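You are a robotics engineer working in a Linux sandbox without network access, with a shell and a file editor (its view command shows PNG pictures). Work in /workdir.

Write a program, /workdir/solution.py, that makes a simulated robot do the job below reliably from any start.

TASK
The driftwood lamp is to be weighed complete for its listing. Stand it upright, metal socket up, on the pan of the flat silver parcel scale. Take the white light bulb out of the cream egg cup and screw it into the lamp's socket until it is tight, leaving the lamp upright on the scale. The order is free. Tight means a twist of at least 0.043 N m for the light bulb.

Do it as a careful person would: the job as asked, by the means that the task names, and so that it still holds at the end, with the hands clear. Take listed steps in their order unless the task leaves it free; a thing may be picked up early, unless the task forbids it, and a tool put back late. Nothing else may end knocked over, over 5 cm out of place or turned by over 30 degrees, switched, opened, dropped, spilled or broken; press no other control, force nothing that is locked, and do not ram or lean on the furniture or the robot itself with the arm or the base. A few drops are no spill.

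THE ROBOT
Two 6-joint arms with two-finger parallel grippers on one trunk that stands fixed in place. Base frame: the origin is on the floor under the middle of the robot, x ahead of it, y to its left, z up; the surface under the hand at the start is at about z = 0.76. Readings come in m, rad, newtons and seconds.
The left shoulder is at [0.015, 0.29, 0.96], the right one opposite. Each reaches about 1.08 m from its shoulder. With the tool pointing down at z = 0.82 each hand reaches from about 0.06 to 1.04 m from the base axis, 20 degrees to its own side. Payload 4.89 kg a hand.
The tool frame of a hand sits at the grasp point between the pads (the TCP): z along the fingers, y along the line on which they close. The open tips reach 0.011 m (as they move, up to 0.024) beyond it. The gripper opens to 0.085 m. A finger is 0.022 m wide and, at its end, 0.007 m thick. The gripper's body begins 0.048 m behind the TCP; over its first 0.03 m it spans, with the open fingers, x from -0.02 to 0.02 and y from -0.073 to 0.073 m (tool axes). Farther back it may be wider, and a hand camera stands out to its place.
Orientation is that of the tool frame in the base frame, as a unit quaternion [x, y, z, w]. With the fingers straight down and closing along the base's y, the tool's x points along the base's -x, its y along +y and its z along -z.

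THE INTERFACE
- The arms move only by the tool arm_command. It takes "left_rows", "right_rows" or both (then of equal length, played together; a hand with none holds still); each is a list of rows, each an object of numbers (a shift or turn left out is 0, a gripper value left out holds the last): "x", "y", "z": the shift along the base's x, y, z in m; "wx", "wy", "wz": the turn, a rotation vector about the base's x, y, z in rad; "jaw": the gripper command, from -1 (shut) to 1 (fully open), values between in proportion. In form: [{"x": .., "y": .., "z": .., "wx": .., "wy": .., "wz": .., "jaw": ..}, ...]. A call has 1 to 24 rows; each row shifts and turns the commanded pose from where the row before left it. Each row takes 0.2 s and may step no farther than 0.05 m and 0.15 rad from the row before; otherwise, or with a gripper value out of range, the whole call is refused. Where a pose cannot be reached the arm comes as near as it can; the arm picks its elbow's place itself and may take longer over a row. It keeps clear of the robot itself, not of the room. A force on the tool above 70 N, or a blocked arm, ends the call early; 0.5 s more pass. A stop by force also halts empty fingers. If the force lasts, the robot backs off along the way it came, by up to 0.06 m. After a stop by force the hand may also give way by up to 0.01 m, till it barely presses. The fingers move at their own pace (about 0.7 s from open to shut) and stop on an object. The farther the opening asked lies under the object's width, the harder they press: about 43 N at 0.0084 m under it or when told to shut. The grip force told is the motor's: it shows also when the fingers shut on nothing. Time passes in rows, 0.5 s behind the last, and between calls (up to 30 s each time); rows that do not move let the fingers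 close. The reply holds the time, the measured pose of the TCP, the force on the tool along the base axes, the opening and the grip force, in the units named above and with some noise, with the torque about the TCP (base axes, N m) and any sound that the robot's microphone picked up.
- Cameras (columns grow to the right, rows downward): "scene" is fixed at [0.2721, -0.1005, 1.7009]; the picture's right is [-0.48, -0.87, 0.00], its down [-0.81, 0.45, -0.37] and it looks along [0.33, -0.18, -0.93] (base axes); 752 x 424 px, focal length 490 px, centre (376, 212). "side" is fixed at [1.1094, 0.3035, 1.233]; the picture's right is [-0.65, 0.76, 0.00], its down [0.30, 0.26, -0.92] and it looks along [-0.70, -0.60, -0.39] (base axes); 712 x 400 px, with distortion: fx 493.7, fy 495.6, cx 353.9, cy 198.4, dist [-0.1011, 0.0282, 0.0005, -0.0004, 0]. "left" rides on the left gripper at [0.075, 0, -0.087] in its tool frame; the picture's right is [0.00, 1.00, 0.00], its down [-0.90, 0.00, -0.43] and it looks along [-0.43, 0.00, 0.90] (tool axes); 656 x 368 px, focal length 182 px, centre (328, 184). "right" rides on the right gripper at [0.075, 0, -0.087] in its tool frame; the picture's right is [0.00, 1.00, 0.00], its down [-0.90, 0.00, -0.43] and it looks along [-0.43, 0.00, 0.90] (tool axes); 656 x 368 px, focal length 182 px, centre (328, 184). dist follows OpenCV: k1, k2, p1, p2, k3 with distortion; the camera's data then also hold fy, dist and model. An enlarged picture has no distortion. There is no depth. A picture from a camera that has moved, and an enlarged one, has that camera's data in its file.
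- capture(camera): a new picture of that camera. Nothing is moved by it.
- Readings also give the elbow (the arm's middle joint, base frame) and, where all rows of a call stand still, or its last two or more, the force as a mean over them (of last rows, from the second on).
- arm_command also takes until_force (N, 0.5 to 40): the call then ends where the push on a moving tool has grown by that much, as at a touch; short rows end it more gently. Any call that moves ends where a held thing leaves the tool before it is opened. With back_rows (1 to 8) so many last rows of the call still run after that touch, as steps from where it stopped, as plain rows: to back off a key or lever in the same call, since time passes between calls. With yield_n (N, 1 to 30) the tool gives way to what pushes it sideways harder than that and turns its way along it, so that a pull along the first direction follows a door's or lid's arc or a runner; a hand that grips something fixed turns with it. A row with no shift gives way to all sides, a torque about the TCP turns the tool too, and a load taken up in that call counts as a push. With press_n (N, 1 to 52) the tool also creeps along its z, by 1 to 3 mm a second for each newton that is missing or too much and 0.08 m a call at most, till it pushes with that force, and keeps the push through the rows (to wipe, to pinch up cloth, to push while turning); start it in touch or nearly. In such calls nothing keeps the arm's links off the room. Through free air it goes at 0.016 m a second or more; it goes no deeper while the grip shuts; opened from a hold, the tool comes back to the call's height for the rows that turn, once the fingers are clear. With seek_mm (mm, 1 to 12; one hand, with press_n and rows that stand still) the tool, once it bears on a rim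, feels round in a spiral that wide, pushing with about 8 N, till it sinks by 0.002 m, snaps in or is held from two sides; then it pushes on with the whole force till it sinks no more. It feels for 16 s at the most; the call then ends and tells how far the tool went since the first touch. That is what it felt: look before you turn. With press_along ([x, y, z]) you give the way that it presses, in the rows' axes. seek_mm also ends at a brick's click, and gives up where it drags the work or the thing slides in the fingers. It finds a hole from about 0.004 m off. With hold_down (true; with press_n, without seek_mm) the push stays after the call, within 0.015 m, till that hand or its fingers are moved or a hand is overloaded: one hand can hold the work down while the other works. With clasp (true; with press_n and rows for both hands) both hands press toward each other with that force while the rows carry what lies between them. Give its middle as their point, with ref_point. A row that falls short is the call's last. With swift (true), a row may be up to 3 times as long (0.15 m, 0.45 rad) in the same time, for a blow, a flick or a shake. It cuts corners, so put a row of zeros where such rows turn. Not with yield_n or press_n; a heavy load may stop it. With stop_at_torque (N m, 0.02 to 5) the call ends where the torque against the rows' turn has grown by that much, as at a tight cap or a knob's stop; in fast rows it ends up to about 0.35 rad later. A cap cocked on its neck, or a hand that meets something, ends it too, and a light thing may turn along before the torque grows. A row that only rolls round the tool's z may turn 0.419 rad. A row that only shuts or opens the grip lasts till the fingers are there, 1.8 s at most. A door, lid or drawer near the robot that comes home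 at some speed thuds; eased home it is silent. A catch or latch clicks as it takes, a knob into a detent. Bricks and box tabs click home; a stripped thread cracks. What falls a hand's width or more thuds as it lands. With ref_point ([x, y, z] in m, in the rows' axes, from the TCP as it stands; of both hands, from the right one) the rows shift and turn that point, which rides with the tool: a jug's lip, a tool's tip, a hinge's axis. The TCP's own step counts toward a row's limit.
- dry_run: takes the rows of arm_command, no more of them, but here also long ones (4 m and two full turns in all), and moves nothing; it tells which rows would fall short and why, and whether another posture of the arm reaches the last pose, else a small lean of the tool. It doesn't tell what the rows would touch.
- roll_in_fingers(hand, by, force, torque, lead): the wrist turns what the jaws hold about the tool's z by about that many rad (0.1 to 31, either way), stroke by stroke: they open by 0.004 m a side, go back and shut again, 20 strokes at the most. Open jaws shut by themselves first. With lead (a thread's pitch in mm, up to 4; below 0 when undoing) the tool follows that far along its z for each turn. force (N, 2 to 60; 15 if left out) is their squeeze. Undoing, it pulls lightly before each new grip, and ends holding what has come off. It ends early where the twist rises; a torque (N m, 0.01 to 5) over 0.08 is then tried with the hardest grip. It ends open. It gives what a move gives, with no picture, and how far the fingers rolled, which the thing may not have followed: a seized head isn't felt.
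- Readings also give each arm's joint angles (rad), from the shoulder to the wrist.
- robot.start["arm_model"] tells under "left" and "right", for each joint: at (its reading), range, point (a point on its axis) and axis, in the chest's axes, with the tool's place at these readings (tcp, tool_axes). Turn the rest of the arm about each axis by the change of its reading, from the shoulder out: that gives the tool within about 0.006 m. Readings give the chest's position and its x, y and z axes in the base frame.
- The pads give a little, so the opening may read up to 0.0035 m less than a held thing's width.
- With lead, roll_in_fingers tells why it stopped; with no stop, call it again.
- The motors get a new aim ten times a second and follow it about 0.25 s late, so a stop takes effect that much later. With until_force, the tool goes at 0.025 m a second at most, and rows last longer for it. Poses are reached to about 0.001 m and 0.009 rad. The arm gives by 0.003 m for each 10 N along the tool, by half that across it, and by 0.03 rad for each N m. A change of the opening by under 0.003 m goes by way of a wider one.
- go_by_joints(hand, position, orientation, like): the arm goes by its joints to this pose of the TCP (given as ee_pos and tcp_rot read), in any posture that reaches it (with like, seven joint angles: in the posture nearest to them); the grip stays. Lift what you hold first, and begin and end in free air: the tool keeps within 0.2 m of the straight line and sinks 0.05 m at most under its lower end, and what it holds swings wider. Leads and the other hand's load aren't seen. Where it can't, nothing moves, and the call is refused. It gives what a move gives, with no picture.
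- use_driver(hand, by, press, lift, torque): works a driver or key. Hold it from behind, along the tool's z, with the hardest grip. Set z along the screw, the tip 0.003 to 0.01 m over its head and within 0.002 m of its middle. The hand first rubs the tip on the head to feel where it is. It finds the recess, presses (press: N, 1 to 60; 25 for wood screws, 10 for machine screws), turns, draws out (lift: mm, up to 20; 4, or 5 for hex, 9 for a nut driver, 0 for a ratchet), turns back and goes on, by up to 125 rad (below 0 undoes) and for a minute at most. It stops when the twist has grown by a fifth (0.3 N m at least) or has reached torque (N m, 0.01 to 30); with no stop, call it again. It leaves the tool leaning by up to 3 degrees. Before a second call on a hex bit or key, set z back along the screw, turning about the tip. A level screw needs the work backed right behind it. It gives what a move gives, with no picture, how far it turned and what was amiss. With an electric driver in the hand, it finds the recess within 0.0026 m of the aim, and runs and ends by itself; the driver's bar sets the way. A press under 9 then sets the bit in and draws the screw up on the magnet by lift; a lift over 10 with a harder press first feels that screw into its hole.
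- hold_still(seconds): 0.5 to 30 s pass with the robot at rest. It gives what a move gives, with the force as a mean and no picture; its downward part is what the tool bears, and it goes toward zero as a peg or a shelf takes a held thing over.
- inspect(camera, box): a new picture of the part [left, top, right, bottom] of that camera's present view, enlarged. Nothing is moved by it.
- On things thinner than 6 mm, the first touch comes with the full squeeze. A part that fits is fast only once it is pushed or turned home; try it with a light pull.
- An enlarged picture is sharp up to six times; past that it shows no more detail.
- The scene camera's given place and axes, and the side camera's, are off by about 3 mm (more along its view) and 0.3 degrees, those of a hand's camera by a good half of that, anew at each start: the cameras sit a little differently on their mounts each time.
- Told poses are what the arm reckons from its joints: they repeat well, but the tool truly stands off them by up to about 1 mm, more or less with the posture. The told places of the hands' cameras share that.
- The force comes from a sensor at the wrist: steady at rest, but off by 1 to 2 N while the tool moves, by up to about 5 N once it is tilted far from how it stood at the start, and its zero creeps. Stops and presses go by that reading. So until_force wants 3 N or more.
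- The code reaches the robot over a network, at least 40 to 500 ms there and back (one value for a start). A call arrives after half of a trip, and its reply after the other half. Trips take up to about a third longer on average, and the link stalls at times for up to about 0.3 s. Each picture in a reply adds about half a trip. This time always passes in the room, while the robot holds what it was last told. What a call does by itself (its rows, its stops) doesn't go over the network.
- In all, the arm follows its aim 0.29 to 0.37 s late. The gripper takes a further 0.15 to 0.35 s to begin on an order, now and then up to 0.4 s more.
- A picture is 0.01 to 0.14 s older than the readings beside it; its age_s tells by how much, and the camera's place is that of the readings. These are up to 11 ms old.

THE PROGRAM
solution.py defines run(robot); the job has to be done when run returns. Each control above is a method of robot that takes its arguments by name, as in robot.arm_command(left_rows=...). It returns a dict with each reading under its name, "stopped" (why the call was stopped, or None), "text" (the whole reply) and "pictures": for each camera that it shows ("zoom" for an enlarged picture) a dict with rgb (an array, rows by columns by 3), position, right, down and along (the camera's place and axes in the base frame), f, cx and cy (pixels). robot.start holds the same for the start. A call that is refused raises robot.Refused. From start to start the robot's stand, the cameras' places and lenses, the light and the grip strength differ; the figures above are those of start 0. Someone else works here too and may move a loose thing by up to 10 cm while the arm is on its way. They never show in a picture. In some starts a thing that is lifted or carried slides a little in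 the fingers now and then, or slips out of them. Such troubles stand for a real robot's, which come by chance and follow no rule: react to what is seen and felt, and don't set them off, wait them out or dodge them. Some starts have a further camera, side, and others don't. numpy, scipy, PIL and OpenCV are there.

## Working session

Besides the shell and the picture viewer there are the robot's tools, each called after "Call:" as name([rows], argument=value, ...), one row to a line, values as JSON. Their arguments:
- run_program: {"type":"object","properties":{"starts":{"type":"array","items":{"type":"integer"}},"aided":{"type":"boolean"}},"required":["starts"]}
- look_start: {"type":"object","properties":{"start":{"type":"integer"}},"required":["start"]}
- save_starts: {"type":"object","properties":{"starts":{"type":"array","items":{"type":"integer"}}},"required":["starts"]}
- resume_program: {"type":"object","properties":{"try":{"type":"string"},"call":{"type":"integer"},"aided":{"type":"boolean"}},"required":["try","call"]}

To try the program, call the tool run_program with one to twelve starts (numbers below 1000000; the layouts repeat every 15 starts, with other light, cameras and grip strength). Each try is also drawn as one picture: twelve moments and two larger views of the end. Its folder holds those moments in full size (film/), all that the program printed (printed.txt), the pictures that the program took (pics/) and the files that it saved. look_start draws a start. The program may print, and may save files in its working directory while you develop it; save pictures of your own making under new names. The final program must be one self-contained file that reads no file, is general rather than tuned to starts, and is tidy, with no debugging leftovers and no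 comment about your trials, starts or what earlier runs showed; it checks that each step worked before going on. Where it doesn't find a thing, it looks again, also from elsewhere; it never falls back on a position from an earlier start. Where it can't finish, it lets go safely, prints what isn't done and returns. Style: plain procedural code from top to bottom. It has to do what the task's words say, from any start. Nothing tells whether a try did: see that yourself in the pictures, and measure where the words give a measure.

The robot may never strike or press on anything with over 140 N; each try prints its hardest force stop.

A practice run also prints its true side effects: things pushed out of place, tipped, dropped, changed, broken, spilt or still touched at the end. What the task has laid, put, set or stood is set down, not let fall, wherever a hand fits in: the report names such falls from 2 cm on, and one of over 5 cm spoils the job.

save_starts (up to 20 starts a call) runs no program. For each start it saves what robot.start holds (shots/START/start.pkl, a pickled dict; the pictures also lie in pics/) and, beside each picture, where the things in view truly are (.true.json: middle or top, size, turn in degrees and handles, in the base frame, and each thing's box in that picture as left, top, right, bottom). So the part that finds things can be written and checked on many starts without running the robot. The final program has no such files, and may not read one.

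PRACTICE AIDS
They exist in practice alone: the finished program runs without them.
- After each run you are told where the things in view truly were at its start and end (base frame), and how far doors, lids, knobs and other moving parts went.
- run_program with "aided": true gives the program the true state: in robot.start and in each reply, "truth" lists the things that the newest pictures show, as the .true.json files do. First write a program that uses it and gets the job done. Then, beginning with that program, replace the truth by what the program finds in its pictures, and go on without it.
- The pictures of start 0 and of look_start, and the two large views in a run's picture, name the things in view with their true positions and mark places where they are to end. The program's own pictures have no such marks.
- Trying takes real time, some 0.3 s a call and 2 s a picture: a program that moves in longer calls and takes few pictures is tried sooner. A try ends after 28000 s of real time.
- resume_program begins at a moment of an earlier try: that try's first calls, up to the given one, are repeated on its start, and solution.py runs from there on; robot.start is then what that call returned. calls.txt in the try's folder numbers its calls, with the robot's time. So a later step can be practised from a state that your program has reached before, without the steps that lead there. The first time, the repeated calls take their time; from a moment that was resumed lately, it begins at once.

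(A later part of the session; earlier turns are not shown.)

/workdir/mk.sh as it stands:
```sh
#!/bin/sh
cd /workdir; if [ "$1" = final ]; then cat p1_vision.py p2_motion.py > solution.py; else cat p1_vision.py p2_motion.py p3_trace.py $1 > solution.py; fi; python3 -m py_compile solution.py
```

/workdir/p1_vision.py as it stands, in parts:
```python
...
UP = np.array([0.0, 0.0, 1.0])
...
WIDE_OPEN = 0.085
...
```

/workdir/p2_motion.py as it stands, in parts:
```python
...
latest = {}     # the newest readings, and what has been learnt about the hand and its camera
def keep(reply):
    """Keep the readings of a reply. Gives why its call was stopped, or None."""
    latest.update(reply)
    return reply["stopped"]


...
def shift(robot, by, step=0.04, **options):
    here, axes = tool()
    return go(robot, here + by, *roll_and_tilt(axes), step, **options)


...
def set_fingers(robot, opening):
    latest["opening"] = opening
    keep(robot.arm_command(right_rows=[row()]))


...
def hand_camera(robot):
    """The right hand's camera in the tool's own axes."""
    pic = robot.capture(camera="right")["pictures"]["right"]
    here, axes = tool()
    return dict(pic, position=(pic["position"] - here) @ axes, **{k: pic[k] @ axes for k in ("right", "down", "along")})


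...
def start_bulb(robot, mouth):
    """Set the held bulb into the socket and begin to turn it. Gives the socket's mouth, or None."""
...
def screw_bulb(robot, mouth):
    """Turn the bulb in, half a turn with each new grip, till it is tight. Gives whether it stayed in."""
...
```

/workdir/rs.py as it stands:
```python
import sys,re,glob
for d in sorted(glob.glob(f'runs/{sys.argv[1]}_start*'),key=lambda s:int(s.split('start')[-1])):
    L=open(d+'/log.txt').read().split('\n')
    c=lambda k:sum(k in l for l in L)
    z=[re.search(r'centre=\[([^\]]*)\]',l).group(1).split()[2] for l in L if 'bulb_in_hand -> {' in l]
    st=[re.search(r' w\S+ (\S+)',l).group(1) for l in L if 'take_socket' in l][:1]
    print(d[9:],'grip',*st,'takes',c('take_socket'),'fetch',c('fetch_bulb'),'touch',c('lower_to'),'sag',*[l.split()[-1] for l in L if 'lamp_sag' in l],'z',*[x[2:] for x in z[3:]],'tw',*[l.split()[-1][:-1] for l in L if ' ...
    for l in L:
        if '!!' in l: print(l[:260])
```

```bash
cd /workdir && for s in 31 35 34; do grep TRUTH runs/013_start$s/log.txt | cut -c1-260; echo; done; python3 rs.py 013; for s in 28 31 35 26 27 29 30 32 33 34 36 37; do echo $s $(wc -l < runs/010_start$s/calls.txt) $(tail -1 runs/010_start$s/calls.txt) $(ls runs/010_start$s/film | tr '\n' ' '); done
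```

```text
  TRUTH 43.7 inspect [{'name': 'centre contact', 'centre': [0.68, -0.059, 0.867], 'moves': 'slides', 'axis': [0.0, 0.0, -1.0], 'now': -0.0, 'shut_open': [0.0, 0.002]}]
  TRUTH 43.7 arm_command [{'name': 'centre contact', 'centre': [0.68, -0.059, 0.867], 'moves': 'slides', 'axis': [0.0, 0.0, -1.0], 'now': -0.0, 'shut_open': [0.0, 0.002]}]
  TRUTH 46.3 inspect [{'name': 'centre contact', 'centre': [0.68, -0.059, 0.867], 'moves': 'slides', 'axis': [0.0, 0.0, -1.0], 'now': -0.0, 'shut_open': [0.0, 0.002]}]
  TRUTH 46.3 arm_command [{'name': 'centre contact', 'centre': [0.68, -0.059, 0.867], 'moves': 'slides', 'axis': [0.0, 0.0, -1.0], 'now': -0.0, 'shut_open': [0.0, 0.002]}]
  TRUTH 48.4 arm_command [{'name': 'centre contact', 'centre': [0.68, -0.059, 0.867], 'moves': 'slides', 'axis': [0.0, 0.0, -1.0], 'now': -0.0, 'shut_open': [0.0, 0.002]}]
  TRUTH 52.9 arm_command [{'name': 'centre contact', 'centre': [0.68, -0.059, 0.867], 'moves': 'slides', 'axis': [0.0, 0.0, -1.0], 'now': -0.0, 'shut_open': [0.0, 0.002]}]
  TRUTH 54.6 hold_still [{'name': 'centre contact', 'centre': [0.681, -0.059, 0.867], 'moves': 'slides', 'axis': [0.0, 0.0, -1.0], 'now': -0.0, 'shut_open': [0.0, 0.002]}]
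  TRUTH 55.9 arm_command [{'name': 'centre contact', 'centre': [0.68, -0.059, 0.885], 'moves': 'slides', 'axis': [0.0, 0.0, -1.0], 'now': -0.0, 'shut_open': [0.0, 0.002]}]
  TRUTH 57.7 arm_command [{'name': 'centre contact', 'centre': [0.583, -0.342, 0.885], 'moves': 'slides', 'axis': [0.01, 0.0, -1.0], 'now': -0.0, 'shut_open': [0.0, 0.002]}]
  TRUTH 61.8 capture [{'name': 'centre contact', 'centre': [0.583, -0.341, 0.885], 'moves': 'slides', 'axis': [0.01, 0.0, -1.0], 'now': -0.0, 'shut_open': [0.0, 0.002]}]
  TRUTH 75.8 inspect [{'name': 'centre contact', 'centre': [0.553, -0.54, 0.885], 'moves': 'slides', 'axis': [0.0, 0.0, -1.0], 'now': -0.0, 'shut_open': [0.0, 0.002]}]
  TRUTH 75.8 arm_command [{'name': 'centre contact', 'centre': [0.553, -0.54, 0.885], 'moves': 'slides', 'axis': [0.0, 0.0, -1.0], 'now': -0.0, 'shut_open': [0.0, 0.002]}]
  TRUTH 78.5 inspect [{'name': 'centre contact', 'centre': [0.553, -0.54, 0.885], 'moves': 'slides', 'axis': [0.0, 0.0, -1.0], 'now': -0.0, 'shut_open': [0.0, 0.002]}]
  TRUTH 78.5 capture [{'name': 'centre contact', 'centre': [0.553, -0.54, 0.885], 'moves': 'slides', 'axis': [0.0, 0.0, -1.0], 'now': -0.0, 'shut_open': [0.0, 0.002]}]
  TRUTH 78.5 arm_command [{'name': 'centre contact', 'centre': [0.553, -0.54, 0.885], 'moves': 'slides', 'axis': [0.0, 0.0, -1.0], 'now': -0.0, 'shut_open': [0.0, 0.002]}]
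  TRUTH 85.8 arm_command [{'name': 'centre contact', 'centre': [0.553, -0.54, 0.885], 'moves': 'slides', 'axis': [0.0, 0.0, -1.0], 'now': -0.0, 'shut_open': [0.0, 0.002]}]
  TRUTH 87.0 inspect [{'name': 'centre contact', 'centre': [0.553, -0.54, 0.885], 'moves': 'slides', 'axis': [0.0, 0.0, -1.0], 'now': -0.0, 'shut_open': [0.0, 0.002]}]
  TRUTH 87.0 arm_command [{'name': 'centre contact', 'centre': [0.553, -0.54, 0.885], 'moves': 'slides', 'axis': [0.0, 0.0, -1.0], 'now': -0.0, 'shut_open': [0.0, 0.002]}]
  TRUTH 93.1 inspect [{'name': 'centre contact', 'centre': [0.553, -0.54, 0.885], 'moves': 'slides', 'axis': [0.0, 0.0, -1.0], 'now': -0.0, 'shut_open': [0.0, 0.002]}]
  TRUTH 93.1 arm_command [{'name': 'centre contact', 'centre': [0.553, -0.54, 0.885], 'moves': 'slides', 'axis': [0.0, 0.0, -1.0], 'now': -0.0, 'shut_open': [0.0, 0.002]}]
  TRUTH 95.1 arm_command [{'name': 'centre contact', 'centre': [0.553, -0.54, 0.885], 'moves': 'slides', 'axis': [0.0, 0.0, -1.0], 'now': -0.0, 'shut_open': [0.0, 0.002]}]
  TRUTH 96.5 arm_command [{'name': 'centre contact', 'centre': [0.553, -0.54, 0.885], 'moves': 'slides', 'axis': [0.0, 0.0, -1.0], 'now': -0.0, 'shut_open': [0.0, 0.002]}]
  TRUTH 99.2 capture [{'name': 'centre contact', 'centre': [0.553, -0.54, 0.885], 'moves': 'slides', 'axis': [0.0, 0.0, -1.0], 'now': -0.0, 'shut_open': [0.0, 0.002]}]
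  TRUTH 116.7 arm_command [{'name': 'centre contact', 'centre': [0.553, -0.54, 0.885], 'moves': 'slides', 'axis': [0.0, 0.0, -1.0], 'now': -0.0, 'shut_open': [0.0, 0.002]}]
  TRUTH 119.9 arm_command [{'name': 'centre contact', 'centre': [0.553, -0.54, 0.885], 'moves': 'slides', 'axis': [0.0, 0.0, -1.0], 'now': -0.0, 'shut_open': [0.0, 0.002]}]
  TRUTH 122.8 arm_command [{'name': 'centre contact', 'centre': [0.553, -0.54, 0.885], 'moves': 'slides', 'axis': [0.0, 0.0, -1.0], 'now': -0.0, 'shut_open': [0.0, 0.002]}]
  TRUTH 124.0 inspect [{'name': 'centre contact', 'centre': [0.553, -0.54, 0.885], 'moves': 'slides', 'axis': [0.0, 0.0, -1.0], 'now': -0.0, 'shut_open': [0.0, 0.002]}]
  TRUTH 124.0 inspect [{'name': 'centre contact', 'centre': [0.553, -0.54, 0.885], 'moves': 'slides', 'axis': [0.0, 0.0, -1.0], 'now': -0.0, 'shut_open': [0.0, 0.002]}]
  TRUTH 124.0 arm_command [{'name': 'centre contact', 'centre': [0.553, -0.54, 0.885], 'moves': 'slides', 'axis': [0.0, 0.0, -1.0], 'now': -0.0, 'shut_open': [0.0, 0.002]}]
  TRUTH 126.9 inspect [{'name': 'centre contact', 'centre': [0.553, -0.54, 0.885], 'moves': 'slides', 'axis': [0.0, 0.0, -1.0], 'now': -0.0, 'shut_open': [0.0, 0.002]}]
  TRUTH 126.9 arm_command [{'name': 'centre contact', 'centre': [0.553, -0.54, 0.885], 'moves': 'slides', 'axis': [0.0, 0.0, -1.0], 'now': -0.0, 'shut_open': [0.0, 0.002]}]
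  TRUTH 128.8 inspect [{'name': 'centre contact', 'centre': [0.553, -0.54, 0.885], 'moves': 'slides', 'axis': [0.0, 0.0, -1.0], 'now': -0.0, 'shut_open': [0.0, 0.002]}]
  TRUTH 128.8 arm_command [{'name': 'centre contact', 'centre': [0.553, -0.54, 0.885], 'moves': 'slides', 'axis': [0.0, 0.0, -1.0], 'now': -0.0, 'shut_open': [0.0, 0.002]}]
  TRUTH 130.4 arm_command [{'name': 'centre contact', 'centre': [0.553, -0.54, 0.885], 'moves': 'slides', 'axis': [0.0, 0.0, -1.0], 'now': -0.0, 'shut_open': [0.0, 0.002]}]
  TRUTH 133.4 arm_command [{'name': 'centre contact', 'centre': [0.553, -0.54, 0.885], 'moves': 'slides', 'axis': [0.0, 0.0, -1.0], 'now': -0.0, 'shut_open': [0.0, 0.002]}]
  TRUTH 134.9 arm_command [{'name': 'centre contact', 'centre': [0.552, -0.54, 0.885], 'moves': 'slides', 'axis': [0.0, 0.0, -1.0], 'now': -0.0, 'shut_open': [0.0, 0.002]}]
  TRUTH 140.7 inspect [{'name': 'centre contact', 'centre': [0.552, -0.54, 0.885], 'moves': 'slides', 'axis': [0.0, 0.0, -1.0], 'now': -0.0, 'shut_open': [0.0, 0.002]}]
  TRUTH 140.7 arm_command [{'name': 'centre contact', 'centre': [0.552, -0.54, 0.885], 'moves': 'slides', 'axis': [0.0, 0.0, -1.0], 'now': -0.0, 'shut_open': [0.0, 0.002]}]
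  TRUTH 142.8 arm_command [{'name': 'centre contact', 'centre': [0.552, -0.54, 0.885], 'moves': 'slides', 'axis': [0.0, 0.0, -1.0], 'now': -0.0, 'shut_open': [0.0, 0.002]}]
  TRUTH 148.6 inspect [{'name': 'centre contact', 'centre': [0.552, -0.54, 0.885], 'moves': 'slides', 'axis': [0.0, 0.0, -1.0], 'now': -0.0, 'shut_open': [0.0, 0.002]}]
  TRUTH 148.6 arm_command [{'name': 'centre contact', 'centre': [0.552, -0.54, 0.885], 'moves': 'slides', 'axis': [0.0, 0.0, -1.0], 'now': -0.0, 'shut_open': [0.0, 0.002]}]
  TRUTH 150.4 arm_command [{'name': 'centre contact', 'centre': [0.553, -0.539, 0.885], 'moves': 'slides', 'axis': [0.0, 0.0, -1.0], 'now': -0.0, 'shut_open': [0.0, 0.002]}]
  TRUTH 152.3 hold_still [{'name': 'centre contact', 'centre': [0.553, -0.539, 0.885], 'moves': 'slides', 'axis': [0.0, 0.0, -1.0], 'now': -0.0, 'shut_open': [0.0, 0.002]}]
  TRUTH 153.7 arm_command [{'name': 'centre contact', 'centre': [0.553, -0.539, 0.885], 'moves': 'slides', 'axis': [0.0, 0.0, -1.0], 'now': -0.0, 'shut_open': [0.0, 0.002]}]
  TRUTH 155.2 arm_command [{'name': 'centre contact', 'centre': [0.552, -0.54, 0.885], 'moves': 'slides', 'axis': [0.0, 0.0, -1.0], 'now': -0.0, 'shut_open': [0.0, 0.002]}]
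  TRUTH 161.0 arm_command [{'name': 'centre contact', 'centre': [0.552, -0.54, 0.885], 'moves': 'slides', 'axis': [0.0, 0.0, -1.0], 'now': -0.0, 'shut_open': [0.0, 0.002]}]
  TRUTH 162.7 arm_command [{'name': 'centre contact', 'centre': [0.552, -0.54, 0.885], 'moves': 'slides', 'axis': [0.0, 0.0, -1.0], 'now': -0.0, 'shut_open': [0.0, 0.002]}]
  TRUTH 168.4 inspect [{'name': 'centre contact', 'centre': [0.552, -0.54, 0.885], 'moves': 'slides', 'axis': [0.0, 0.0, -1.0], 'now': -0.0, 'shut_open': [0.0, 0.002]}]
  TRUTH 168.4 arm_command [{'name': 'centre contact', 'centre': [0.552, -0.54, 0.885], 'moves': 'slides', 'axis': [0.0, 0.0, -1.0], 'now': -0.0, 'shut_open': [0.0, 0.002]}]
  TRUTH 170.1 arm_command [{'name': 'centre contact', 'centre': [0.552, -0.54, 0.885], 'moves': 'slides', 'axis': [0.0, 0.0, -1.0], 'now': -0.0, 'shut_open': [0.0, 0.002]}]
  TRUTH 172.0 hold_still [{'name': 'centre contact', 'centre': [0.552, -0.54, 0.885], 'moves': 'slides', 'axis': [0.0, 0.0, -1.0], 'now': -0.0, 'shut_open': [0.0, 0.002]}]
  TRUTH 173.3 arm_command [{'name': 'centre contact', 'centre': [0.553, -0.54, 0.885], 'moves': 'slides', 'axis': [0.0, 0.0, -1.0], 'now': -0.0, 'shut_open': [0.0, 0.002]}]
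  TRUTH 174.8 arm_command [{'name': 'centre contact', 'centre': [0.553, -0.539, 0.885], 'moves': 'slides', 'axis': [0.0, 0.0, -1.0], 'now': -0.0, 'shut_open': [0.0, 0.002]}]
  TRUTH 180.6 arm_command [{'name': 'centre contact', 'centre': [0.553, -0.539, 0.885], 'moves': 'slides', 'axis': [0.0, 0.0, -1.0], 'now': -0.0, 'shut_open': [0.0, 0.002]}]
  TRUTH 182.3 arm_command [{'name': 'centre contact', 'centre': [0.553, -0.539, 0.885], 'moves': 'slides', 'axis': [0.0, 0.0, -1.0], 'now': -0.0, 'shut_open': [0.0, 0.002]}]
  TRUTH 188.0 inspect [{'name': 'centre contact', 'centre': [0.553, -0.539, 0.885], 'moves': 'slides', 'axis': [0.0, 0.0, -1.0], 'now': -0.0, 'shut_open': [0.0, 0.002]}]
  TRUTH 188.0 arm_command [{'name': 'centre contact', 'centre': [0.553, -0.539, 0.885], 'moves': 'slides', 'axis': [0.0, 0.0, -1.0], 'now': -0.0, 'shut_open': [0.0, 0.002]}]
  TRUTH 189.6 arm_command [{'name': 'centre contact', 'centre': [0.553, -0.539, 0.885], 'moves': 'slides', 'axis': [0.0, 0.0, -1.0], 'now': -0.0, 'shut_open': [0.0, 0.002]}]
  TRUTH 191.1 hold_still [{'name': 'centre contact', 'centre': [0.553, -0.539, 0.885], 'moves': 'slides', 'axis': [0.0, 0.0, -1.0], 'now': -0.0, 'shut_open': [0.0, 0.002]}]
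  TRUTH 192.4 arm_command [{'name': 'centre contact', 'centre': [0.553, -0.539, 0.885], 'moves': 'slides', 'axis': [0.0, 0.0, -1.0], 'now': -0.0, 'shut_open': [0.0, 0.002]}]
  TRUTH 193.9 arm_command [{'name': 'centre contact', 'centre': [0.553, -0.539, 0.885], 'moves': 'slides', 'axis': [0.0, 0.0, -1.0], 'now': -0.0, 'shut_open': [0.0, 0.002]}]
  TRUTH 199.7 arm_command [{'name': 'centre contact', 'centre': [0.553, -0.539, 0.885], 'moves': 'slides', 'axis': [0.0, 0.0, -1.0], 'now': -0.0, 'shut_open': [0.0, 0.002]}]
  TRUTH 201.4 arm_command [{'name': 'centre contact', 'centre': [0.553, -0.539, 0.885], 'moves': 'slides', 'axis': [0.0, 0.0, -1.0], 'now': -0.0, 'shut_open': [0.0, 0.002]}]
  TRUTH 207.2 inspect [{'name': 'centre contact', 'centre': [0.553, -0.539, 0.885], 'moves': 'slides', 'axis': [0.0, 0.0, -1.0], 'now': -0.0, 'shut_open': [0.0, 0.002]}]
  TRUTH 207.2 arm_command [{'name': 'centre contact', 'centre': [0.553, -0.539, 0.885], 'moves': 'slides', 'axis': [0.0, 0.0, -1.0], 'now': -0.0, 'shut_open': [0.0, 0.002]}]
  TRUTH 208.9 arm_command [{'name': 'centre contact', 'centre': [0.553, -0.539, 0.885], 'moves': 'slides', 'axis': [0.0, 0.0, -1.0], 'now': -0.0, 'shut_open': [0.0, 0.002]}]
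  TRUTH 210.4 hold_still [{'name': 'centre contact', 'centre': [0.553, -0.539, 0.885], 'moves': 'slides', 'axis': [0.0, 0.0, -1.0], 'now': -0.0, 'shut_open': [0.0, 0.002]}]
  TRUTH 211.7 arm_command [{'name': 'centre contact', 'centre': [0.553, -0.539, 0.885], 'moves': 'slides', 'axis': [0.0, 0.0, -1.0], 'now': -0.0, 'shut_open': [0.0, 0.002]}]
  TRUTH 213.2 arm_command [{'name': 'centre contact', 'centre': [0.553, -0.539, 0.884], 'moves': 'slides', 'axis': [0.0, 0.0, -1.0], 'now': 0.0011, 'shut_open': [0.0, 0.002]}]
  TRUTH 219.1 arm_command [{'name': 'centre contact', 'centre': [0.553, -0.539, 0.884], 'moves': 'slides', 'axis': [0.0, 0.0, -1.0], 'now': 0.0011, 'shut_open': [0.0, 0.002]}]
  TRUTH 220.7 arm_command [{'name': 'centre contact', 'centre': [0.553, -0.539, 0.884], 'moves': 'slides', 'axis': [0.0, 0.0, -1.0], 'now': 0.0011, 'shut_open': [0.0, 0.002]}]
  TRUTH 226.2 inspect [{'name': 'centre contact', 'centre': [0.553, -0.539, 0.884], 'moves': 'slides', 'axis': [0.0, 0.0, -1.0], 'now': 0.0011, 'shut_open': [0.0, 0.002]}]
  TRUTH 226.2 hold_still [{'name': 'centre contact', 'centre': [0.553, -0.539, 0.884], 'moves': 'slides', 'axis': [0.0, 0.0, -1.0], 'now': 0.0011, 'shut_open': [0.0, 0.002]}]
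  TRUTH 227.9 hold_still [{'name': 'centre contact', 'centre': [0.553, -0.539, 0.884], 'moves': 'slides', 'axis': [0.0, 0.0, -1.0], 'now': 0.0011, 'shut_open': [0.0, 0.002]}]
  TRUTH 229.2 hold_still [{'name': 'centre contact', 'centre': [0.553, -0.539, 0.884], 'moves': 'slides', 'axis': [0.0, 0.0, -1.0], 'now': 0.0011, 'shut_open': [0.0, 0.002]}]
  TRUTH 230.5 hold_still [{'name': 'centre contact', 'centre': [0.553, -0.539, 0.884], 'moves': 'slides', 'axis': [0.0, 0.0, -1.0], 'now': 0.0011, 'shut_open': [0.0, 0.002]}]
  TRUTH 231.7 hold_still [{'name': 'centre contact', 'centre': [0.553, -0.539, 0.884], 'moves': 'slides', 'axis': [0.0, 0.0, -1.0], 'now': 0.0011, 'shut_open': [0.0, 0.002]}]
  TRUTH 233.0 hold_still [{'name': 'centre contact', 'centre': [0.553, -0.539, 0.884], 'moves': 'slides', 'axis': [0.0, 0.0, -1.0], 'now': 0.0011, 'shut_open': [0.0, 0.002]}]
  TRUTH 234.2 arm_command [{'name': 'centre contact', 'centre': [0.553, -0.539, 0.884], 'moves': 'slides', 'axis': [0.0, 0.0, -1.0], 'now': 0.0011, 'shut_open': [0.0, 0.002]}]
  TRUTH 235.3 arm_command [{'name': 'centre contact', 'centre': [0.553, -0.539, 0.884], 'moves': 'slides', 'axis': [0.0, 0.0, -1.0], 'now': 0.0011, 'shut_open': [0.0, 0.002]}]
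  TRUTH 236.9 hold_still [{'name': 'centre contact', 'centre': [0.553, -0.539, 0.884], 'moves': 'slides', 'axis': [0.0, 0.0, -1.0], 'now': 0.0011, 'shut_open': [0.0, 0.002]}]
  TRUTH 238.1 arm_command [{'name': 'centre contact', 'centre': [0.553, -0.539, 0.884], 'moves': 'slides', 'axis': [0.0, 0.0, -1.0], 'now': 0.0011, 'shut_open': [0.0, 0.002]}]
  TRUTH 239.6 arm_command [{'name': 'centre contact', 'centre': [0.553, -0.539, 0.884], 'moves': 'slides', 'axis': [0.0, 0.0, -1.0], 'now': 0.0011, 'shut_open': [0.0, 0.002]}]
  TRUTH 240.9 hold_still [{'name': 'centre contact', 'centre': [0.553, -0.539, 0.884], 'moves': 'slides', 'axis': [0.0, 0.0, -1.0], 'now': 0.0011, 'shut_open': [0.0, 0.002]}]
  TRUTH 242.2 hold_still [{'name': 'centre contact', 'centre': [0.553, -0.539, 0.884], 'moves': 'slides', 'axis': [0.0, 0.0, -1.0], 'now': 0.0011, 'shut_open': [0.0, 0.002]}]
  TRUTH 243.6 hold_still [{'name': 'centre contact', 'centre': [0.553, -0.539, 0.884], 'moves': 'slides', 'axis': [0.0, 0.0, -1.0], 'now': 0.0011, 'shut_open': [0.0, 0.002]}]
  TRUTH 244.8 hold_still [{'name': 'centre contact', 'centre': [0.553, -0.539, 0.884], 'moves': 'slides', 'axis': [0.0, 0.0, -1.0], 'now': 0.0011, 'shut_open': [0.0, 0.002]}]
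< truncated lines 88-259 >
...H 168.5 arm_command [{'name': 'centre contact', 'centre': [0.552, -0.534, 0.885], 'moves': 'slides', 'axis': [0.0, 0.0, -1.0], 'now': -0.0, 'shut_open': [0.0, 0.002]}]
  TRUTH 174.8 arm_command [{'name': 'centre contact', 'centre': [0.552, -0.534, 0.885], 'moves': 'slides', 'axis': [0.0, 0.0, -1.0], 'now': -0.0, 'shut_open': [0.0, 0.002]}]
  TRUTH 176.5 arm_command [{'name': 'centre contact', 'centre': [0.552, -0.534, 0.885], 'moves': 'slides', 'axis': [0.0, 0.0, -1.0], 'now': -0.0, 'shut_open': [0.0, 0.002]}]
  TRUTH 182.4 inspect [{'name': 'centre contact', 'centre': [0.552, -0.534, 0.885], 'moves': 'slides', 'axis': [0.0, 0.0, -1.0], 'now': -0.0, 'shut_open': [0.0, 0.002]}]
  TRUTH 182.4 arm_command [{'name': 'centre contact', 'centre': [0.552, -0.534, 0.885], 'moves': 'slides', 'axis': [0.0, 0.0, -1.0], 'now': -0.0, 'shut_open': [0.0, 0.002]}]
  TRUTH 184.4 arm_command [{'name': 'centre contact', 'centre': [0.552, -0.534, 0.885], 'moves': 'slides', 'axis': [0.0, 0.0, -1.0], 'now': -0.0, 'shut_open': [0.0, 0.002]}]
  TRUTH 186.8 hold_still [{'name': 'centre contact', 'centre': [0.552, -0.534, 0.885], 'moves': 'slides', 'axis': [0.0, 0.0, -1.0], 'now': -0.0, 'shut_open': [0.0, 0.002]}]
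  TRUTH 188.2 arm_command [{'name': 'centre contact', 'centre': [0.552, -0.534, 0.885], 'moves': 'slides', 'axis': [0.0, 0.0, -1.0], 'now': -0.0, 'shut_open': [0.0, 0.002]}]
  TRUTH 189.8 arm_command [{'name': 'centre contact', 'centre': [0.552, -0.534, 0.885], 'moves': 'slides', 'axis': [0.0, 0.0, -1.0], 'now': -0.0, 'shut_open': [0.0, 0.002]}]
  TRUTH 196.1 arm_command [{'name': 'centre contact', 'centre': [0.552, -0.534, 0.885], 'moves': 'slides', 'axis': [0.0, 0.0, -1.0], 'now': -0.0, 'shut_open': [0.0, 0.002]}]
  TRUTH 197.8 arm_command [{'name': 'centre contact', 'centre': [0.552, -0.534, 0.885], 'moves': 'slides', 'axis': [0.0, 0.0, -1.0], 'now': -0.0, 'shut_open': [0.0, 0.002]}]
  TRUTH 203.6 inspect [{'name': 'centre contact', 'centre': [0.552, -0.534, 0.885], 'moves': 'slides', 'axis': [0.0, 0.0, -1.0], 'now': -0.0, 'shut_open': [0.0, 0.002]}]
  TRUTH 203.6 arm_command [{'name': 'centre contact', 'centre': [0.552, -0.534, 0.885], 'moves': 'slides', 'axis': [0.0, 0.0, -1.0], 'now': -0.0, 'shut_open': [0.0, 0.002]}]
  TRUTH 205.6 arm_command [{'name': 'centre contact', 'centre': [0.552, -0.534, 0.885], 'moves': 'slides', 'axis': [0.0, 0.0, -1.0], 'now': -0.0, 'shut_open': [0.0, 0.002]}]
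  TRUTH 208.2 hold_still [{'name': 'centre contact', 'centre': [0.552, -0.534, 0.885], 'moves': 'slides', 'axis': [0.0, 0.0, -1.0], 'now': -0.0, 'shut_open': [0.0, 0.002]}]
  TRUTH 209.6 arm_command [{'name': 'centre contact', 'centre': [0.552, -0.534, 0.885], 'moves': 'slides', 'axis': [0.0, 0.0, -1.0], 'now': -0.0, 'shut_open': [0.0, 0.002]}]
  TRUTH 211.3 arm_command [{'name': 'centre contact', 'centre': [0.552, -0.534, 0.885], 'moves': 'slides', 'axis': [0.0, 0.0, -1.0], 'now': -0.0, 'shut_open': [0.0, 0.002]}]
  TRUTH 217.4 arm_command [{'name': 'centre contact', 'centre': [0.552, -0.534, 0.885], 'moves': 'slides', 'axis': [0.0, 0.0, -1.0], 'now': -0.0, 'shut_open': [0.0, 0.002]}]
  TRUTH 219.1 arm_command [{'name': 'centre contact', 'centre': [0.552, -0.534, 0.885], 'moves': 'slides', 'axis': [0.0, 0.0, -1.0], 'now': -0.0, 'shut_open': [0.0, 0.002]}]
  TRUTH 225.0 inspect [{'name': 'centre contact', 'centre': [0.552, -0.534, 0.885], 'moves': 'slides', 'axis': [0.0, 0.0, -1.0], 'now': -0.0, 'shut_open': [0.0, 0.002]}]
  TRUTH 225.0 arm_command [{'name': 'centre contact', 'centre': [0.552, -0.534, 0.885], 'moves': 'slides', 'axis': [0.0, 0.0, -1.0], 'now': -0.0, 'shut_open': [0.0, 0.002]}]
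  TRUTH 226.9 arm_command [{'name': 'centre contact', 'centre': [0.552, -0.534, 0.885], 'moves': 'slides', 'axis': [0.0, 0.0, -1.0], 'now': -0.0, 'shut_open': [0.0, 0.002]}]
  TRUTH 229.5 hold_still [{'name': 'centre contact', 'centre': [0.552, -0.534, 0.885], 'moves': 'slides', 'axis': [0.0, 0.0, -1.0], 'now': -0.0, 'shut_open': [0.0, 0.002]}]
  TRUTH 230.9 arm_command [{'name': 'centre contact', 'centre': [0.552, -0.534, 0.885], 'moves': 'slides', 'axis': [0.0, 0.0, -1.0], 'now': -0.0, 'shut_open': [0.0, 0.002]}]
  TRUTH 232.6 arm_command [{'name': 'centre contact', 'centre': [0.552, -0.534, 0.884], 'moves': 'slides', 'axis': [0.0, 0.0, -1.0], 'now': 0.001, 'shut_open': [0.0, 0.002]}]
  TRUTH 238.8 arm_command [{'name': 'centre contact', 'centre': [0.552, -0.534, 0.884], 'moves': 'slides', 'axis': [0.0, 0.0, -1.0], 'now': 0.001, 'shut_open': [0.0, 0.002]}]
  TRUTH 240.4 arm_command [{'name': 'centre contact', 'centre': [0.552, -0.534, 0.884], 'moves': 'slides', 'axis': [0.0, 0.0, -1.0], 'now': 0.001, 'shut_open': [0.0, 0.002]}]
  TRUTH 245.9 inspect [{'name': 'centre contact', 'centre': [0.552, -0.534, 0.884], 'moves': 'slides', 'axis': [0.0, 0.0, -1.0], 'now': 0.001, 'shut_open': [0.0, 0.002]}]
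  TRUTH 245.9 hold_still [{'name': 'centre contact', 'centre': [0.552, -0.534, 0.884], 'moves': 'slides', 'axis': [0.0, 0.0, -1.0], 'now': 0.001, 'shut_open': [0.0, 0.002]}]
  TRUTH 248.0 hold_still [{'name': 'centre contact', 'centre': [0.552, -0.534, 0.884], 'moves': 'slides', 'axis': [0.0, 0.0, -1.0], 'now': 0.001, 'shut_open': [0.0, 0.002]}]
  TRUTH 249.4 hold_still [{'name': 'centre contact', 'centre': [0.552, -0.534, 0.884], 'moves': 'slides', 'axis': [0.0, 0.0, -1.0], 'now': 0.001, 'shut_open': [0.0, 0.002]}]
  TRUTH 250.8 hold_still [{'name': 'centre contact', 'centre': [0.552, -0.534, 0.884], 'moves': 'slides', 'axis': [0.0, 0.0, -1.0], 'now': 0.001, 'shut_open': [0.0, 0.002]}]
  TRUTH 252.2 hold_still [{'name': 'centre contact', 'centre': [0.552, -0.534, 0.884], 'moves': 'slides', 'axis': [0.0, 0.0, -1.0], 'now': 0.001, 'shut_open': [0.0, 0.002]}]
  TRUTH 253.6 hold_still [{'name': 'centre contact', 'centre': [0.552, -0.534, 0.884], 'moves': 'slides', 'axis': [0.0, 0.0, -1.0], 'now': 0.001, 'shut_open': [0.0, 0.002]}]
  TRUTH 254.9 arm_command [{'name': 'centre contact', 'centre': [0.552, -0.534, 0.884], 'moves': 'slides', 'axis': [0.0, 0.0, -1.0], 'now': 0.001, 'shut_open': [0.0, 0.002]}]
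  TRUTH 256.2 arm_command [{'name': 'centre contact', 'centre': [0.552, -0.534, 0.884], 'moves': 'slides', 'axis': [0.0, 0.0, -1.0], 'now': 0.001, 'shut_open': [0.0, 0.002]}]
  TRUTH 258.8 hold_still [{'name': 'centre contact', 'centre': [0.552, -0.534, 0.884], 'moves': 'slides', 'axis': [0.0, 0.0, -1.0], 'now': 0.001, 'shut_open': [0.0, 0.002]}]
  TRUTH 260.2 arm_command [{'name': 'centre contact', 'centre': [0.552, -0.534, 0.884], 'moves': 'slides', 'axis': [0.0, 0.0, -1.0], 'now': 0.0011, 'shut_open': [0.0, 0.002]}]
  TRUTH 261.9 arm_command [{'name': 'centre contact', 'centre': [0.553, -0.534, 0.884], 'moves': 'slides', 'axis': [0.0, 0.0, -1.0], 'now': 0.0011, 'shut_open': [0.0, 0.002]}]
  TRUTH 263.4 hold_still [{'name': 'centre contact', 'centre': [0.553, -0.534, 0.884], 'moves': 'slides', 'axis': [0.0, 0.0, -1.0], 'now': 0.0011, 'shut_open': [0.0, 0.002]}]
  TRUTH 264.8 hold_still [{'name': 'centre contact', 'centre': [0.553, -0.534, 0.884], 'moves': 'slides', 'axis': [0.0, 0.0, -1.0], 'now': 0.0011, 'shut_open': [0.0, 0.002]}]
  TRUTH 266.1 hold_still [{'name': 'centre contact', 'centre': [0.553, -0.534, 0.884], 'moves': 'slides', 'axis': [0.0, 0.0, -1.0], 'now': 0.0011, 'shut_open': [0.0, 0.002]}]
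  TRUTH 267.5 hold_still [{'name': 'centre contact', 'centre': [0.553, -0.534, 0.884], 'moves': 'slides', 'axis': [0.0, 0.0, -1.0], 'now': 0.0011, 'shut_open': [0.0, 0.002]}]
  TRUTH 268.9 arm_command [{'name': 'centre contact', 'centre': [0.553, -0.534, 0.884], 'moves': 'slides', 'axis': [0.0, 0.0, -1.0], 'now': 0.0011, 'shut_open': [0.0, 0.002]}]
  TRUTH 270.4 hold_still [{'name': 'centre contact', 'centre': [0.553, -0.534, 0.884], 'moves': 'slides', 'axis': [0.0, 0.0, -1.0], 'now': 0.0011, 'shut_open': [0.0, 0.002]}]
  TRUTH 271.9 hold_still [{'name': 'centre contact', 'centre': [0.553, -0.534, 0.884], 'moves': 'slides', 'axis': [0.0, 0.0, -1.0], 'now': 0.0011, 'shut_open': [0.0, 0.002]}]
  TRUTH 273.2 hold_still [{'name': 'centre contact', 'centre': [0.553, -0.534, 0.884], 'moves': 'slides', 'axis': [0.0, 0.0, -1.0], 'now': 0.0011, 'shut_open': [0.0, 0.002]}]
  TRUTH 274.6 hold_still [{'name': 'centre contact', 'centre': [0.553, -0.534, 0.884], 'moves': 'slides', 'axis': [0.0, 0.0, -1.0], 'now': 0.0011, 'shut_open': [0.0, 0.002]}]
  TRUTH 276.0 arm_command [{'name': 'centre contact', 'centre': [0.553, -0.534, 0.884], 'moves': 'slides', 'axis': [0.0, 0.0, -1.0], 'now': 0.0012, 'shut_open': [0.0, 0.002]}]
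  TRUTH 277.5 hold_still [{'name': 'centre contact', 'centre': [0.553, -0.534, 0.884], 'moves': 'slides', 'axis': [0.0, 0.0, -1.0], 'now': 0.0012, 'shut_open': [0.0, 0.002]}]
  TRUTH 278.9 hold_still [{'name': 'centre contact', 'centre': [0.553, -0.534, 0.884], 'moves': 'slides', 'axis': [0.0, 0.0, -1.0], 'now': 0.0012, 'shut_open': [0.0, 0.002]}]
  TRUTH 280.3 hold_still [{'name': 'centre contact', 'centre': [0.552, -0.534, 0.884], 'moves': 'slides', 'axis': [0.0, 0.0, -1.0], 'now': 0.0012, 'shut_open': [0.0, 0.002]}]
  TRUTH 281.7 hold_still [{'name': 'centre contact', 'centre': [0.552, -0.534, 0.884], 'moves': 'slides', 'axis': [0.0, 0.0, -1.0], 'now': 0.0012, 'shut_open': [0.0, 0.002]}]
  TRUTH 283.1 arm_command [{'name': 'centre contact', 'centre': [0.553, -0.534, 0.884], 'moves': 'slides', 'axis': [0.0, 0.0, -1.0], 'now': 0.0012, 'shut_open': [0.0, 0.002]}]
  TRUTH 284.6 hold_still [{'name': 'centre contact', 'centre': [0.553, -0.534, 0.884], 'moves': 'slides', 'axis': [0.0, 0.0, -1.0], 'now': 0.0012, 'shut_open': [0.0, 0.002]}]
  TRUTH 285.9 hold_still [{'name': 'centre contact', 'centre': [0.553, -0.534, 0.884], 'moves': 'slides', 'axis': [0.0, 0.0, -1.0], 'now': 0.0012, 'shut_open': [0.0, 0.002]}]
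  TRUTH 287.3 hold_still [{'name': 'centre contact', 'centre': [0.553, -0.534, 0.884], 'moves': 'slides', 'axis': [0.0, 0.0, -1.0], 'now': 0.0012, 'shut_open': [0.0, 0.002]}]
  TRUTH 288.7 hold_still [{'name': 'centre contact', 'centre': [0.553, -0.534, 0.884], 'moves': 'slides', 'axis': [0.0, 0.0, -1.0], 'now': 0.0012, 'shut_open': [0.0, 0.002]}]
  TRUTH 290.1 arm_command [{'name': 'centre contact', 'centre': [0.553, -0.534, 0.884], 'moves': 'slides', 'axis': [0.0, 0.0, -1.0], 'now': 0.0012, 'shut_open': [0.0, 0.002]}]
  TRUTH 291.6 hold_still [{'name': 'centre contact', 'centre': [0.553, -0.534, 0.884], 'moves': 'slides', 'axis': [0.0, 0.0, -1.0], 'now': 0.0012, 'shut_open': [0.0, 0.002]}]
  TRUTH 292.9 hold_still [{'name': 'centre contact', 'centre': [0.552, -0.534, 0.884], 'moves': 'slides', 'axis': [0.0, 0.0, -1.0], 'now': 0.0012, 'shut_open': [0.0, 0.002]}]
  TRUTH 294.3 hold_still [{'name': 'centre contact', 'centre': [0.552, -0.534, 0.884], 'moves': 'slides', 'axis': [0.0, 0.0, -1.0], 'now': 0.0012, 'shut_open': [0.0, 0.002]}]
  TRUTH 295.8 hold_still [{'name': 'centre contact', 'centre': [0.552, -0.534, 0.884], 'moves': 'slides', 'axis': [0.0, 0.0, -1.0], 'now': 0.0012, 'shut_open': [0.0, 0.002]}]
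  TRUTH 297.1 arm_command [{'name': 'centre contact', 'centre': [0.552, -0.535, 0.884], 'moves': 'slides', 'axis': [0.0, 0.0, -1.0], 'now': 0.0012, 'shut_open': [0.0, 0.002]}]
  TRUTH 298.6 hold_still [{'name': 'centre contact', 'centre': [0.552, -0.535, 0.884], 'moves': 'slides', 'axis': [0.0, 0.0, -1.0], 'now': 0.0012, 'shut_open': [0.0, 0.002]}]
  TRUTH 300.0 hold_still [{'name': 'centre contact', 'centre': [0.552, -0.535, 0.884], 'moves': 'slides', 'axis': [0.0, 0.0, -1.0], 'now': 0.0012, 'shut_open': [0.0, 0.002]}]
  TRUTH 301.4 hold_still [{'name': 'centre contact', 'centre': [0.552, -0.535, 0.884], 'moves': 'slides', 'axis': [0.0, 0.0, -1.0], 'now': 0.0012, 'shut_open': [0.0, 0.002]}]
  TRUTH 302.8 hold_still [{'name': 'centre contact', 'centre': [0.552, -0.535, 0.884], 'moves': 'slides', 'axis': [0.0, 0.0, -1.0], 'now': 0.0012, 'shut_open': [0.0, 0.002]}]
  TRUTH 304.2 arm_command [{'name': 'centre contact', 'centre': [0.552, -0.534, 0.884], 'moves': 'slides', 'axis': [0.0, 0.0, -1.0], 'now': 0.0012, 'shut_open': [0.0, 0.002]}]
  TRUTH 306.1 arm_command [{'name': 'centre contact', 'centre': [0.552, -0.534, 0.884], 'moves': 'slides', 'axis': [0.0, 0.0, -1.0], 'now': 0.0012, 'shut_open': [0.0, 0.002]}]
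  TRUTH 308.1 inspect [{'name': 'centre contact', 'centre': [0.552, -0.534, 0.884], 'moves': 'slides', 'axis': [0.0, 0.0, -1.0], 'now': 0.0012, 'shut_open': [0.0, 0.002]}]
  TRUTH 308.1 arm_command [{'name': 'centre contact', 'centre': [0.552, -0.534, 0.884], 'moves': 'slides', 'axis': [0.0, 0.0, -1.0], 'now': 0.0012, 'shut_open': [0.0, 0.002]}]

start31 grip 24.8 takes 2 fetch 1 touch 3 sag 0.0015 z 968 9679 966 964 9625 9608 tw 0.003 0.040 0.015 0.042 0.057 0.080 None: nopip 0
start34 grip 31.5 takes 2 fetch 1 touch 3 sag 0.0055 z 9683 9678 966 9642 9626 9609 tw 0.006 0.047 0.052 0.052 0.047 0.070 0.120 None: nopip 0
start35 grip 28.8 takes 2 fetch 1 touch 3 sag -0.0020 z 9681 9679 9661 9643 9626 9609 tw -0.006 0.042 0.045 0.070 None: scale_in nopip 0
28 143 143 264.6 s arm_command 00_0s.png 01_11s.png 02_35s.png 03_52s.png 04_69s.png 05_91s.png 06_110s.png 07_131s.png 08_156s.png 09_185s.png 10_232s.png 11_265s.png
31 140 140 266.4 s arm_command 00_0s.png 01_12s.png 02_31s.png 03_48s.png 04_69s.png 05_87s.png 06_107s.png 07_129s.png 08_154s.png 09_182s.png 10_232s.png 11_266s.png
35 146 146 248.0 s arm_command 00_0s.png 01_11s.png 02_26s.png 03_49s.png 04_70s.png 05_90s.png 06_101s.png 07_125s.png 08_156s.png 09_185s.png 10_222s.png 11_248s.png
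26 152 152 257.6 s arm_command 00_0s.png 01_11s.png 02_28s.png 03_49s.png 04_69s.png 05_89s.png 06_112s.png 07_134s.png 08_167s.png 09_197s.png 10_231s.png 11_258s.png
27 130 130 257.5 s arm_command 00_0s.png 01_12s.png 02_24s.png 03_48s.png 04_66s.png 05_89s.png 06_102s.png 07_123s.png 08_146s.png 09_183s.png 10_222s.png 11_258s.png
29 141 141 242.1 s arm_command 00_0s.png 01_11s.png 02_33s.png 03_49s.png 04_69s.png 05_90s.png 06_109s.png 07_129s.png 08_154s.png 09_174s.png 10_208s.png 11_242s.png
30 150 150 252.5 s arm_command 00_0s.png 01_10s.png 02_28s.png 03_50s.png 04_70s.png 05_90s.png 06_109s.png 07_129s.png 08_154s.png 09_184s.png 10_220s.png 11_253s.png
32 157 157 331.5 s arm_command 00_0s.png 01_21s.png 02_28s.png 03_55s.png 04_81s.png 05_97s.png 06_128s.png 07_144s.png 08_184s.png 09_234s.png 10_276s.png 11_332s.png
33 150 150 253.4 s arm_command 00_0s.png 01_14s.png 02_38s.png 03_61s.png 04_83s.png 05_94s.png 06_107s.png 07_128s.png 08_153s.png 09_183s.png 10_218s.png 11_253s.png
34 135 135 285.3 s arm_command 00_0s.png 01_12s.png 02_32s.png 03_51s.png 04_69s.png 05_93s.png 06_108s.png 07_135s.png 08_162s.png 09_198s.png 10_248s.png 11_286s.png
36 145 145 250.8 s arm_command 00_0s.png 01_15s.png 02_33s.png 03_57s.png 04_79s.png 05_91s.png 06_110s.png 07_130s.png 08_155s.png 09_186s.png 10_222s.png 11_251s.png
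37 156 156 280.4 s arm_command 00_0s.png 01_13s.png 02_30s.png 03_47s.png 04_71s.png 05_89s.png 06_109s.png 07_129s.png 08_164s.png 09_195s.png 10_249s.png 11_280s.png
```

```bash
cd /workdir && cat > x1.py <<'EOF'

def run(robot):
    latest.update({"opening": 0.078, "strength": 25.3, "camera error": np.zeros(3)})
    keep(robot.hold_still(seconds=0.5))
    latest["camera"] = hand_camera(robot)
    def tr(tag):
        r = robot.inspect(camera="right", box=[250, 170, 406, 326])
        print(tag, [(t['name'][:6], t['centre'], t.get('now'), t.get('yaw'), t.get('foot_top_z')) for t in r.get("truth", []) if t['name'] in ('light bulb', 'centre contact', 'driftwood lamp')])
    tr("a")
    set_fingers(robot, WIDE_OPEN)
    tr("open")
    shift(robot, 0.09 * UP, 0.02)
EOF
./mk.sh x1.py
```

```text
(no output)
```

Call:
resume_program(try="010_start31", call=136, aided=true)

```text
start 31: the program ran to its end; ended at 266 s after 6 calls; force stops 0; side effects: none; picture: runs/014_start31/film.png
truly, at the start (base frame, m): driftwood lamp middle [0.689, -0.044, 0.803], turned 178.0 degrees; parcel scale pan top [0.553, -0.55, 0.778], turned -90.0 degrees; parcel scale middle [0.535, -0.55, 0.769], turned -90.0 degrees; parcel scale tare button middle [0.449, -0.605, 0.779], slid to -0.0 (shut 0.0, open 0.002); lamp cord middle [0.698, -0.395, 0.764]; spray cleaner trigger middle [0.952, -0.635, 0.985], turned to -0.0 degrees (shut 0.0, open 20.0); lamp plug middle [0.835, -0.46, 0.769], turned 0.0 degrees; towel tassel middle [0.801, -0.003, 0.782]; woven basket middle [0.869, 0.077, 0.847], turned -90.0 degrees; spray cleaner middle [0.94, -0.6, 0.895], turned 110.0 degrees; towel tassel middle [0.813, -0.009, 0.778]; footed bowl middle [0.678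, 0.412, 0.794], turned -90.0 degrees; plastic wrap middle [0.863, 0.229, 0.798]; towel tassel middle [0.831, -0.013, 0.78]; fringed towel middle [0.861, 0.075, 0.78], its own corners [[0.92, 0.136, 0.783], [0.922, 0.013, 0.776], [0.929, 0.014, 0.797], [0.925, 0.136, 0.793]], 26% lying open; towel tassel middle [0.846, -0.014, 0.782]
truly, at the end (base frame, m): driftwood lamp middle [0.555, -0.548, 0.843], turned 95.0 degrees; light bulb middle [0.555, -0.539, 0.938], turned 83.0 degrees; lamp switch middle [0.551, -0.539, 0.872], slid to 0.0 (shut 0.0, open 0.007); parcel scale middle [0.535, -0.55, 0.769], turned -90.0 degrees; parcel scale tare button middle [0.449, -0.605, 0.779], slid to -0.0 (shut 0.0, open 0.002); coffee mug middle [0.569, 0.496, 0.819], turned -90.0 degrees; lamp cord middle [0.682, -0.439, 0.767]; china coaster middle [0.568, 0.506, 0.766], turned -90.0 degrees; footed bowl middle [0.678, 0.412, 0.794], turned -90.0 degrees; lamp plug middle [0.835, -0.46, 0.769], turned 0.0 degrees; right long flap middle [0.585, 0.744, 0.931], turned to 104.0 degrees (shut 0.0, open 150.0); spray cleaner trigger middle [0.952, -0.635, 0.985], turned to -0.0 degrees (shut 0.0, open 20.0); spray cleaner middle [0.94, -0.6, 0.895], turned 110.0 degrees
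truly, parts that move: parcel scale tare button slides from 0 (shut) to 2 (open) mm: -0 at the start, -0 to -0 on the way, -0 at the end; spray cleaner trigger turns from 0 (shut) to 20 (open) degrees: -0 at the start, -0 to -0 on the way, -0 at the end; lamp switch slides from 0 (shut) to 7 (open) mm: 0 at the start, 0 to 0 on the way, 0 at the end; right long flap turns from 0 (shut) to 150 (open) degrees: 104 at the start, 104 to 104 on the way, 104 at the end
a [('driftw', [0.555, -0.548, 0.843], None, 95.0, [0.778, 0.907]), ('light ', [0.554, -0.539, 0.938], None, 83.0, [0.884, 0.991])]
open [('driftw', [0.555, -0.548, 0.843], None, 95.0, [0.778, 0.907]), ('light ', [0.555, -0.539, 0.938], None, 83.0, [0.884, 0.991])]
```

```bash
cd /workdir && grep -v TRUTH runs/013_start31/log.txt | grep -E "fetch_bulb|start_bulb|measure" | cut -c1-200; awk '$2>118 && $2<128' runs/013_start31/calls.txt; cat > x1.py <<'EOF'

def run(robot):
    latest.update({"opening": 0.0585 - 0.0105 * 24 / 24.8, "strength": 24.8, "camera error": np.zeros(3)})
    keep(robot.hold_still(seconds=0.5))
    latest["camera"] = dict(position=np.array([0.075, 0, -0.087]), right=np.array([0, 1., 0]), down=np.array([-0.9, 0, -0.43]), along=np.array([-0.43, 0, 0.9]), f=182, cx=328, cy=184, rgb=np.zeros((368, 656, 3)))
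    import json
    latest["camera"].update(CAM)
    mouth = start_bulb(robot, np.array([0.553, -0.54, 0.907]))
    print(screw_bulb(robot, mouth))
    set_fingers(robot, WIDE_OPEN)
    shift(robot, 0.09 * UP, 0.02)
EOF
ls runs/013_start31/pics | head -12; cat runs/013_start31/pics/000_right.json
```

```text
  93.1 measure_socket -> {mouth=[ 0.5533 -0.5393  0.907 ] axis=[ 0.0036 -0.0016  1.    ]}
 122.8 fetch_bulb -> True @[0.6227, -0.5425, 1.0138] w0.0597 21.9 F[-0.3, 0.3, -0.4] T[-0.05, -0.04, 0.01]
 140.7 start_bulb -> [ 0.5535 -0.5397  0.9068]
63 119.9 s arm_command
64 122.8 s arm_command
65 124.0 s arm_command
66 124.3 s inspect
67 124.7 s inspect
68 126.9 s arm_command
69 127.1 s inspect
000_left.json
000_left.png
000_right.json
000_right.png
000_scene.json
000_scene.png
000_side.json
000_side.png
001_right.json
001_right.png
005_scene.json
005_scene.png
{"position": [0.5296, -0.5301, 1.1465], "right": [-0.0002, 1.0, 0.0004], "down": [0.9027, 0.0001, 0.4305], "along": [0.4305, 0.0004, -0.9027], "f": 181.9, "cx": 328.0, "cy": 184.0, "age_s": 0.052}
```

```bash
cd /workdir && sed -i '/import json/d; /update(CAM)/d' x1.py && ./mk.sh x1.py
```

```text
(no output)
```

Call:
resume_program(try="013_start31", call=64)

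```text
start 31: the program ran to its end; ended at 263 s after 75 calls; force stops 0; side effects: none; picture: runs/015_start31/film.png
truly, at the start (base frame, m): driftwood lamp middle [0.689, -0.044, 0.803], turned 178.0 degrees; parcel scale pan top [0.553, -0.55, 0.778], turned -90.0 degrees; parcel scale middle [0.535, -0.55, 0.769], turned -90.0 degrees; parcel scale tare button middle [0.449, -0.605, 0.779], slid to -0.0 (shut 0.0, open 0.002); lamp cord middle [0.698, -0.395, 0.764]; spray cleaner trigger middle [0.952, -0.635, 0.985], turned to -0.0 degrees (shut 0.0, open 20.0); lamp plug middle [0.835, -0.46, 0.769], turned 0.0 degrees; towel tassel middle [0.801, -0.003, 0.782]; woven basket middle [0.869, 0.077, 0.847], turned -90.0 degrees; spray cleaner middle [0.94, -0.6, 0.895], turned 110.0 degrees; towel tassel middle [0.813, -0.009, 0.778]; footed bowl middle [0.678, 0.412, 0.794], turned -90.0 degrees; plastic wrap middle [0.863, 0.229, 0.798]; towel tassel middle [0.831, -0.013, 0.78]; fringed towel middle [0.861, 0.075, 0.78], its own corners [[0.92, 0.136, 0.783], [0.922, 0.013, 0.776], [0.929, 0.014, 0.797], [0.925, 0.136, 0.793]], 26% lying open; towel tassel middle [0.846, -0.014, 0.782]
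truly, at the end (base frame, m): driftwood lamp middle [0.556, -0.548, 0.843], turned 93.0 degrees; parcel scale pan top [0.553, -0.55, 0.778], turned -90.0 degrees; light bulb middle [0.555, -0.539, 0.938], turned 82.0 degrees; lamp switch middle [0.552, -0.539, 0.872], slid to 0.0 (shut 0.0, open 0.007); parcel scale middle [0.535, -0.55, 0.769], turned -90.0 degrees; parcel scale tare button middle [0.449, -0.605, 0.779], slid to -0.0 (shut 0.0, open 0.002); coffee mug middle [0.569, 0.496, 0.819], turned -90.0 degrees; lamp cord middle [0.683, -0.439, 0.767]; china coaster middle [0.568, 0.506, 0.766], turned -90.0 degrees; footed bowl middle [0.678, 0.412, 0.794], turned -90.0 degrees; lamp plug middle [0.835, -0.46, 0.769], turned 0.0 degrees; spray cleaner trigger middle [0.952, -0.635, 0.985], turned to -0.0 degrees (shut 0.0, open 20.0); spray cleaner middle [0.94, -0.6, 0.895], turned 110.0 degrees
truly, parts that move: parcel scale tare button slides from 0 (shut) to 2 (open) mm: -0 at the start, -0 to -0 on the way, -0 at the end; spray cleaner trigger turns from 0 (shut) to 20 (open) degrees: -0 at the start, -0 to -0 on the way, -0 at the end; centre contact slides from 0 (shut) to 2 (open) mm: -0 at the start, -0 to -0 on the way, -0 at the end; lamp switch slides from 0 (shut) to 7 (open) mm: 0 at the start, 0 to 0 on the way, 0 at the end
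True
```

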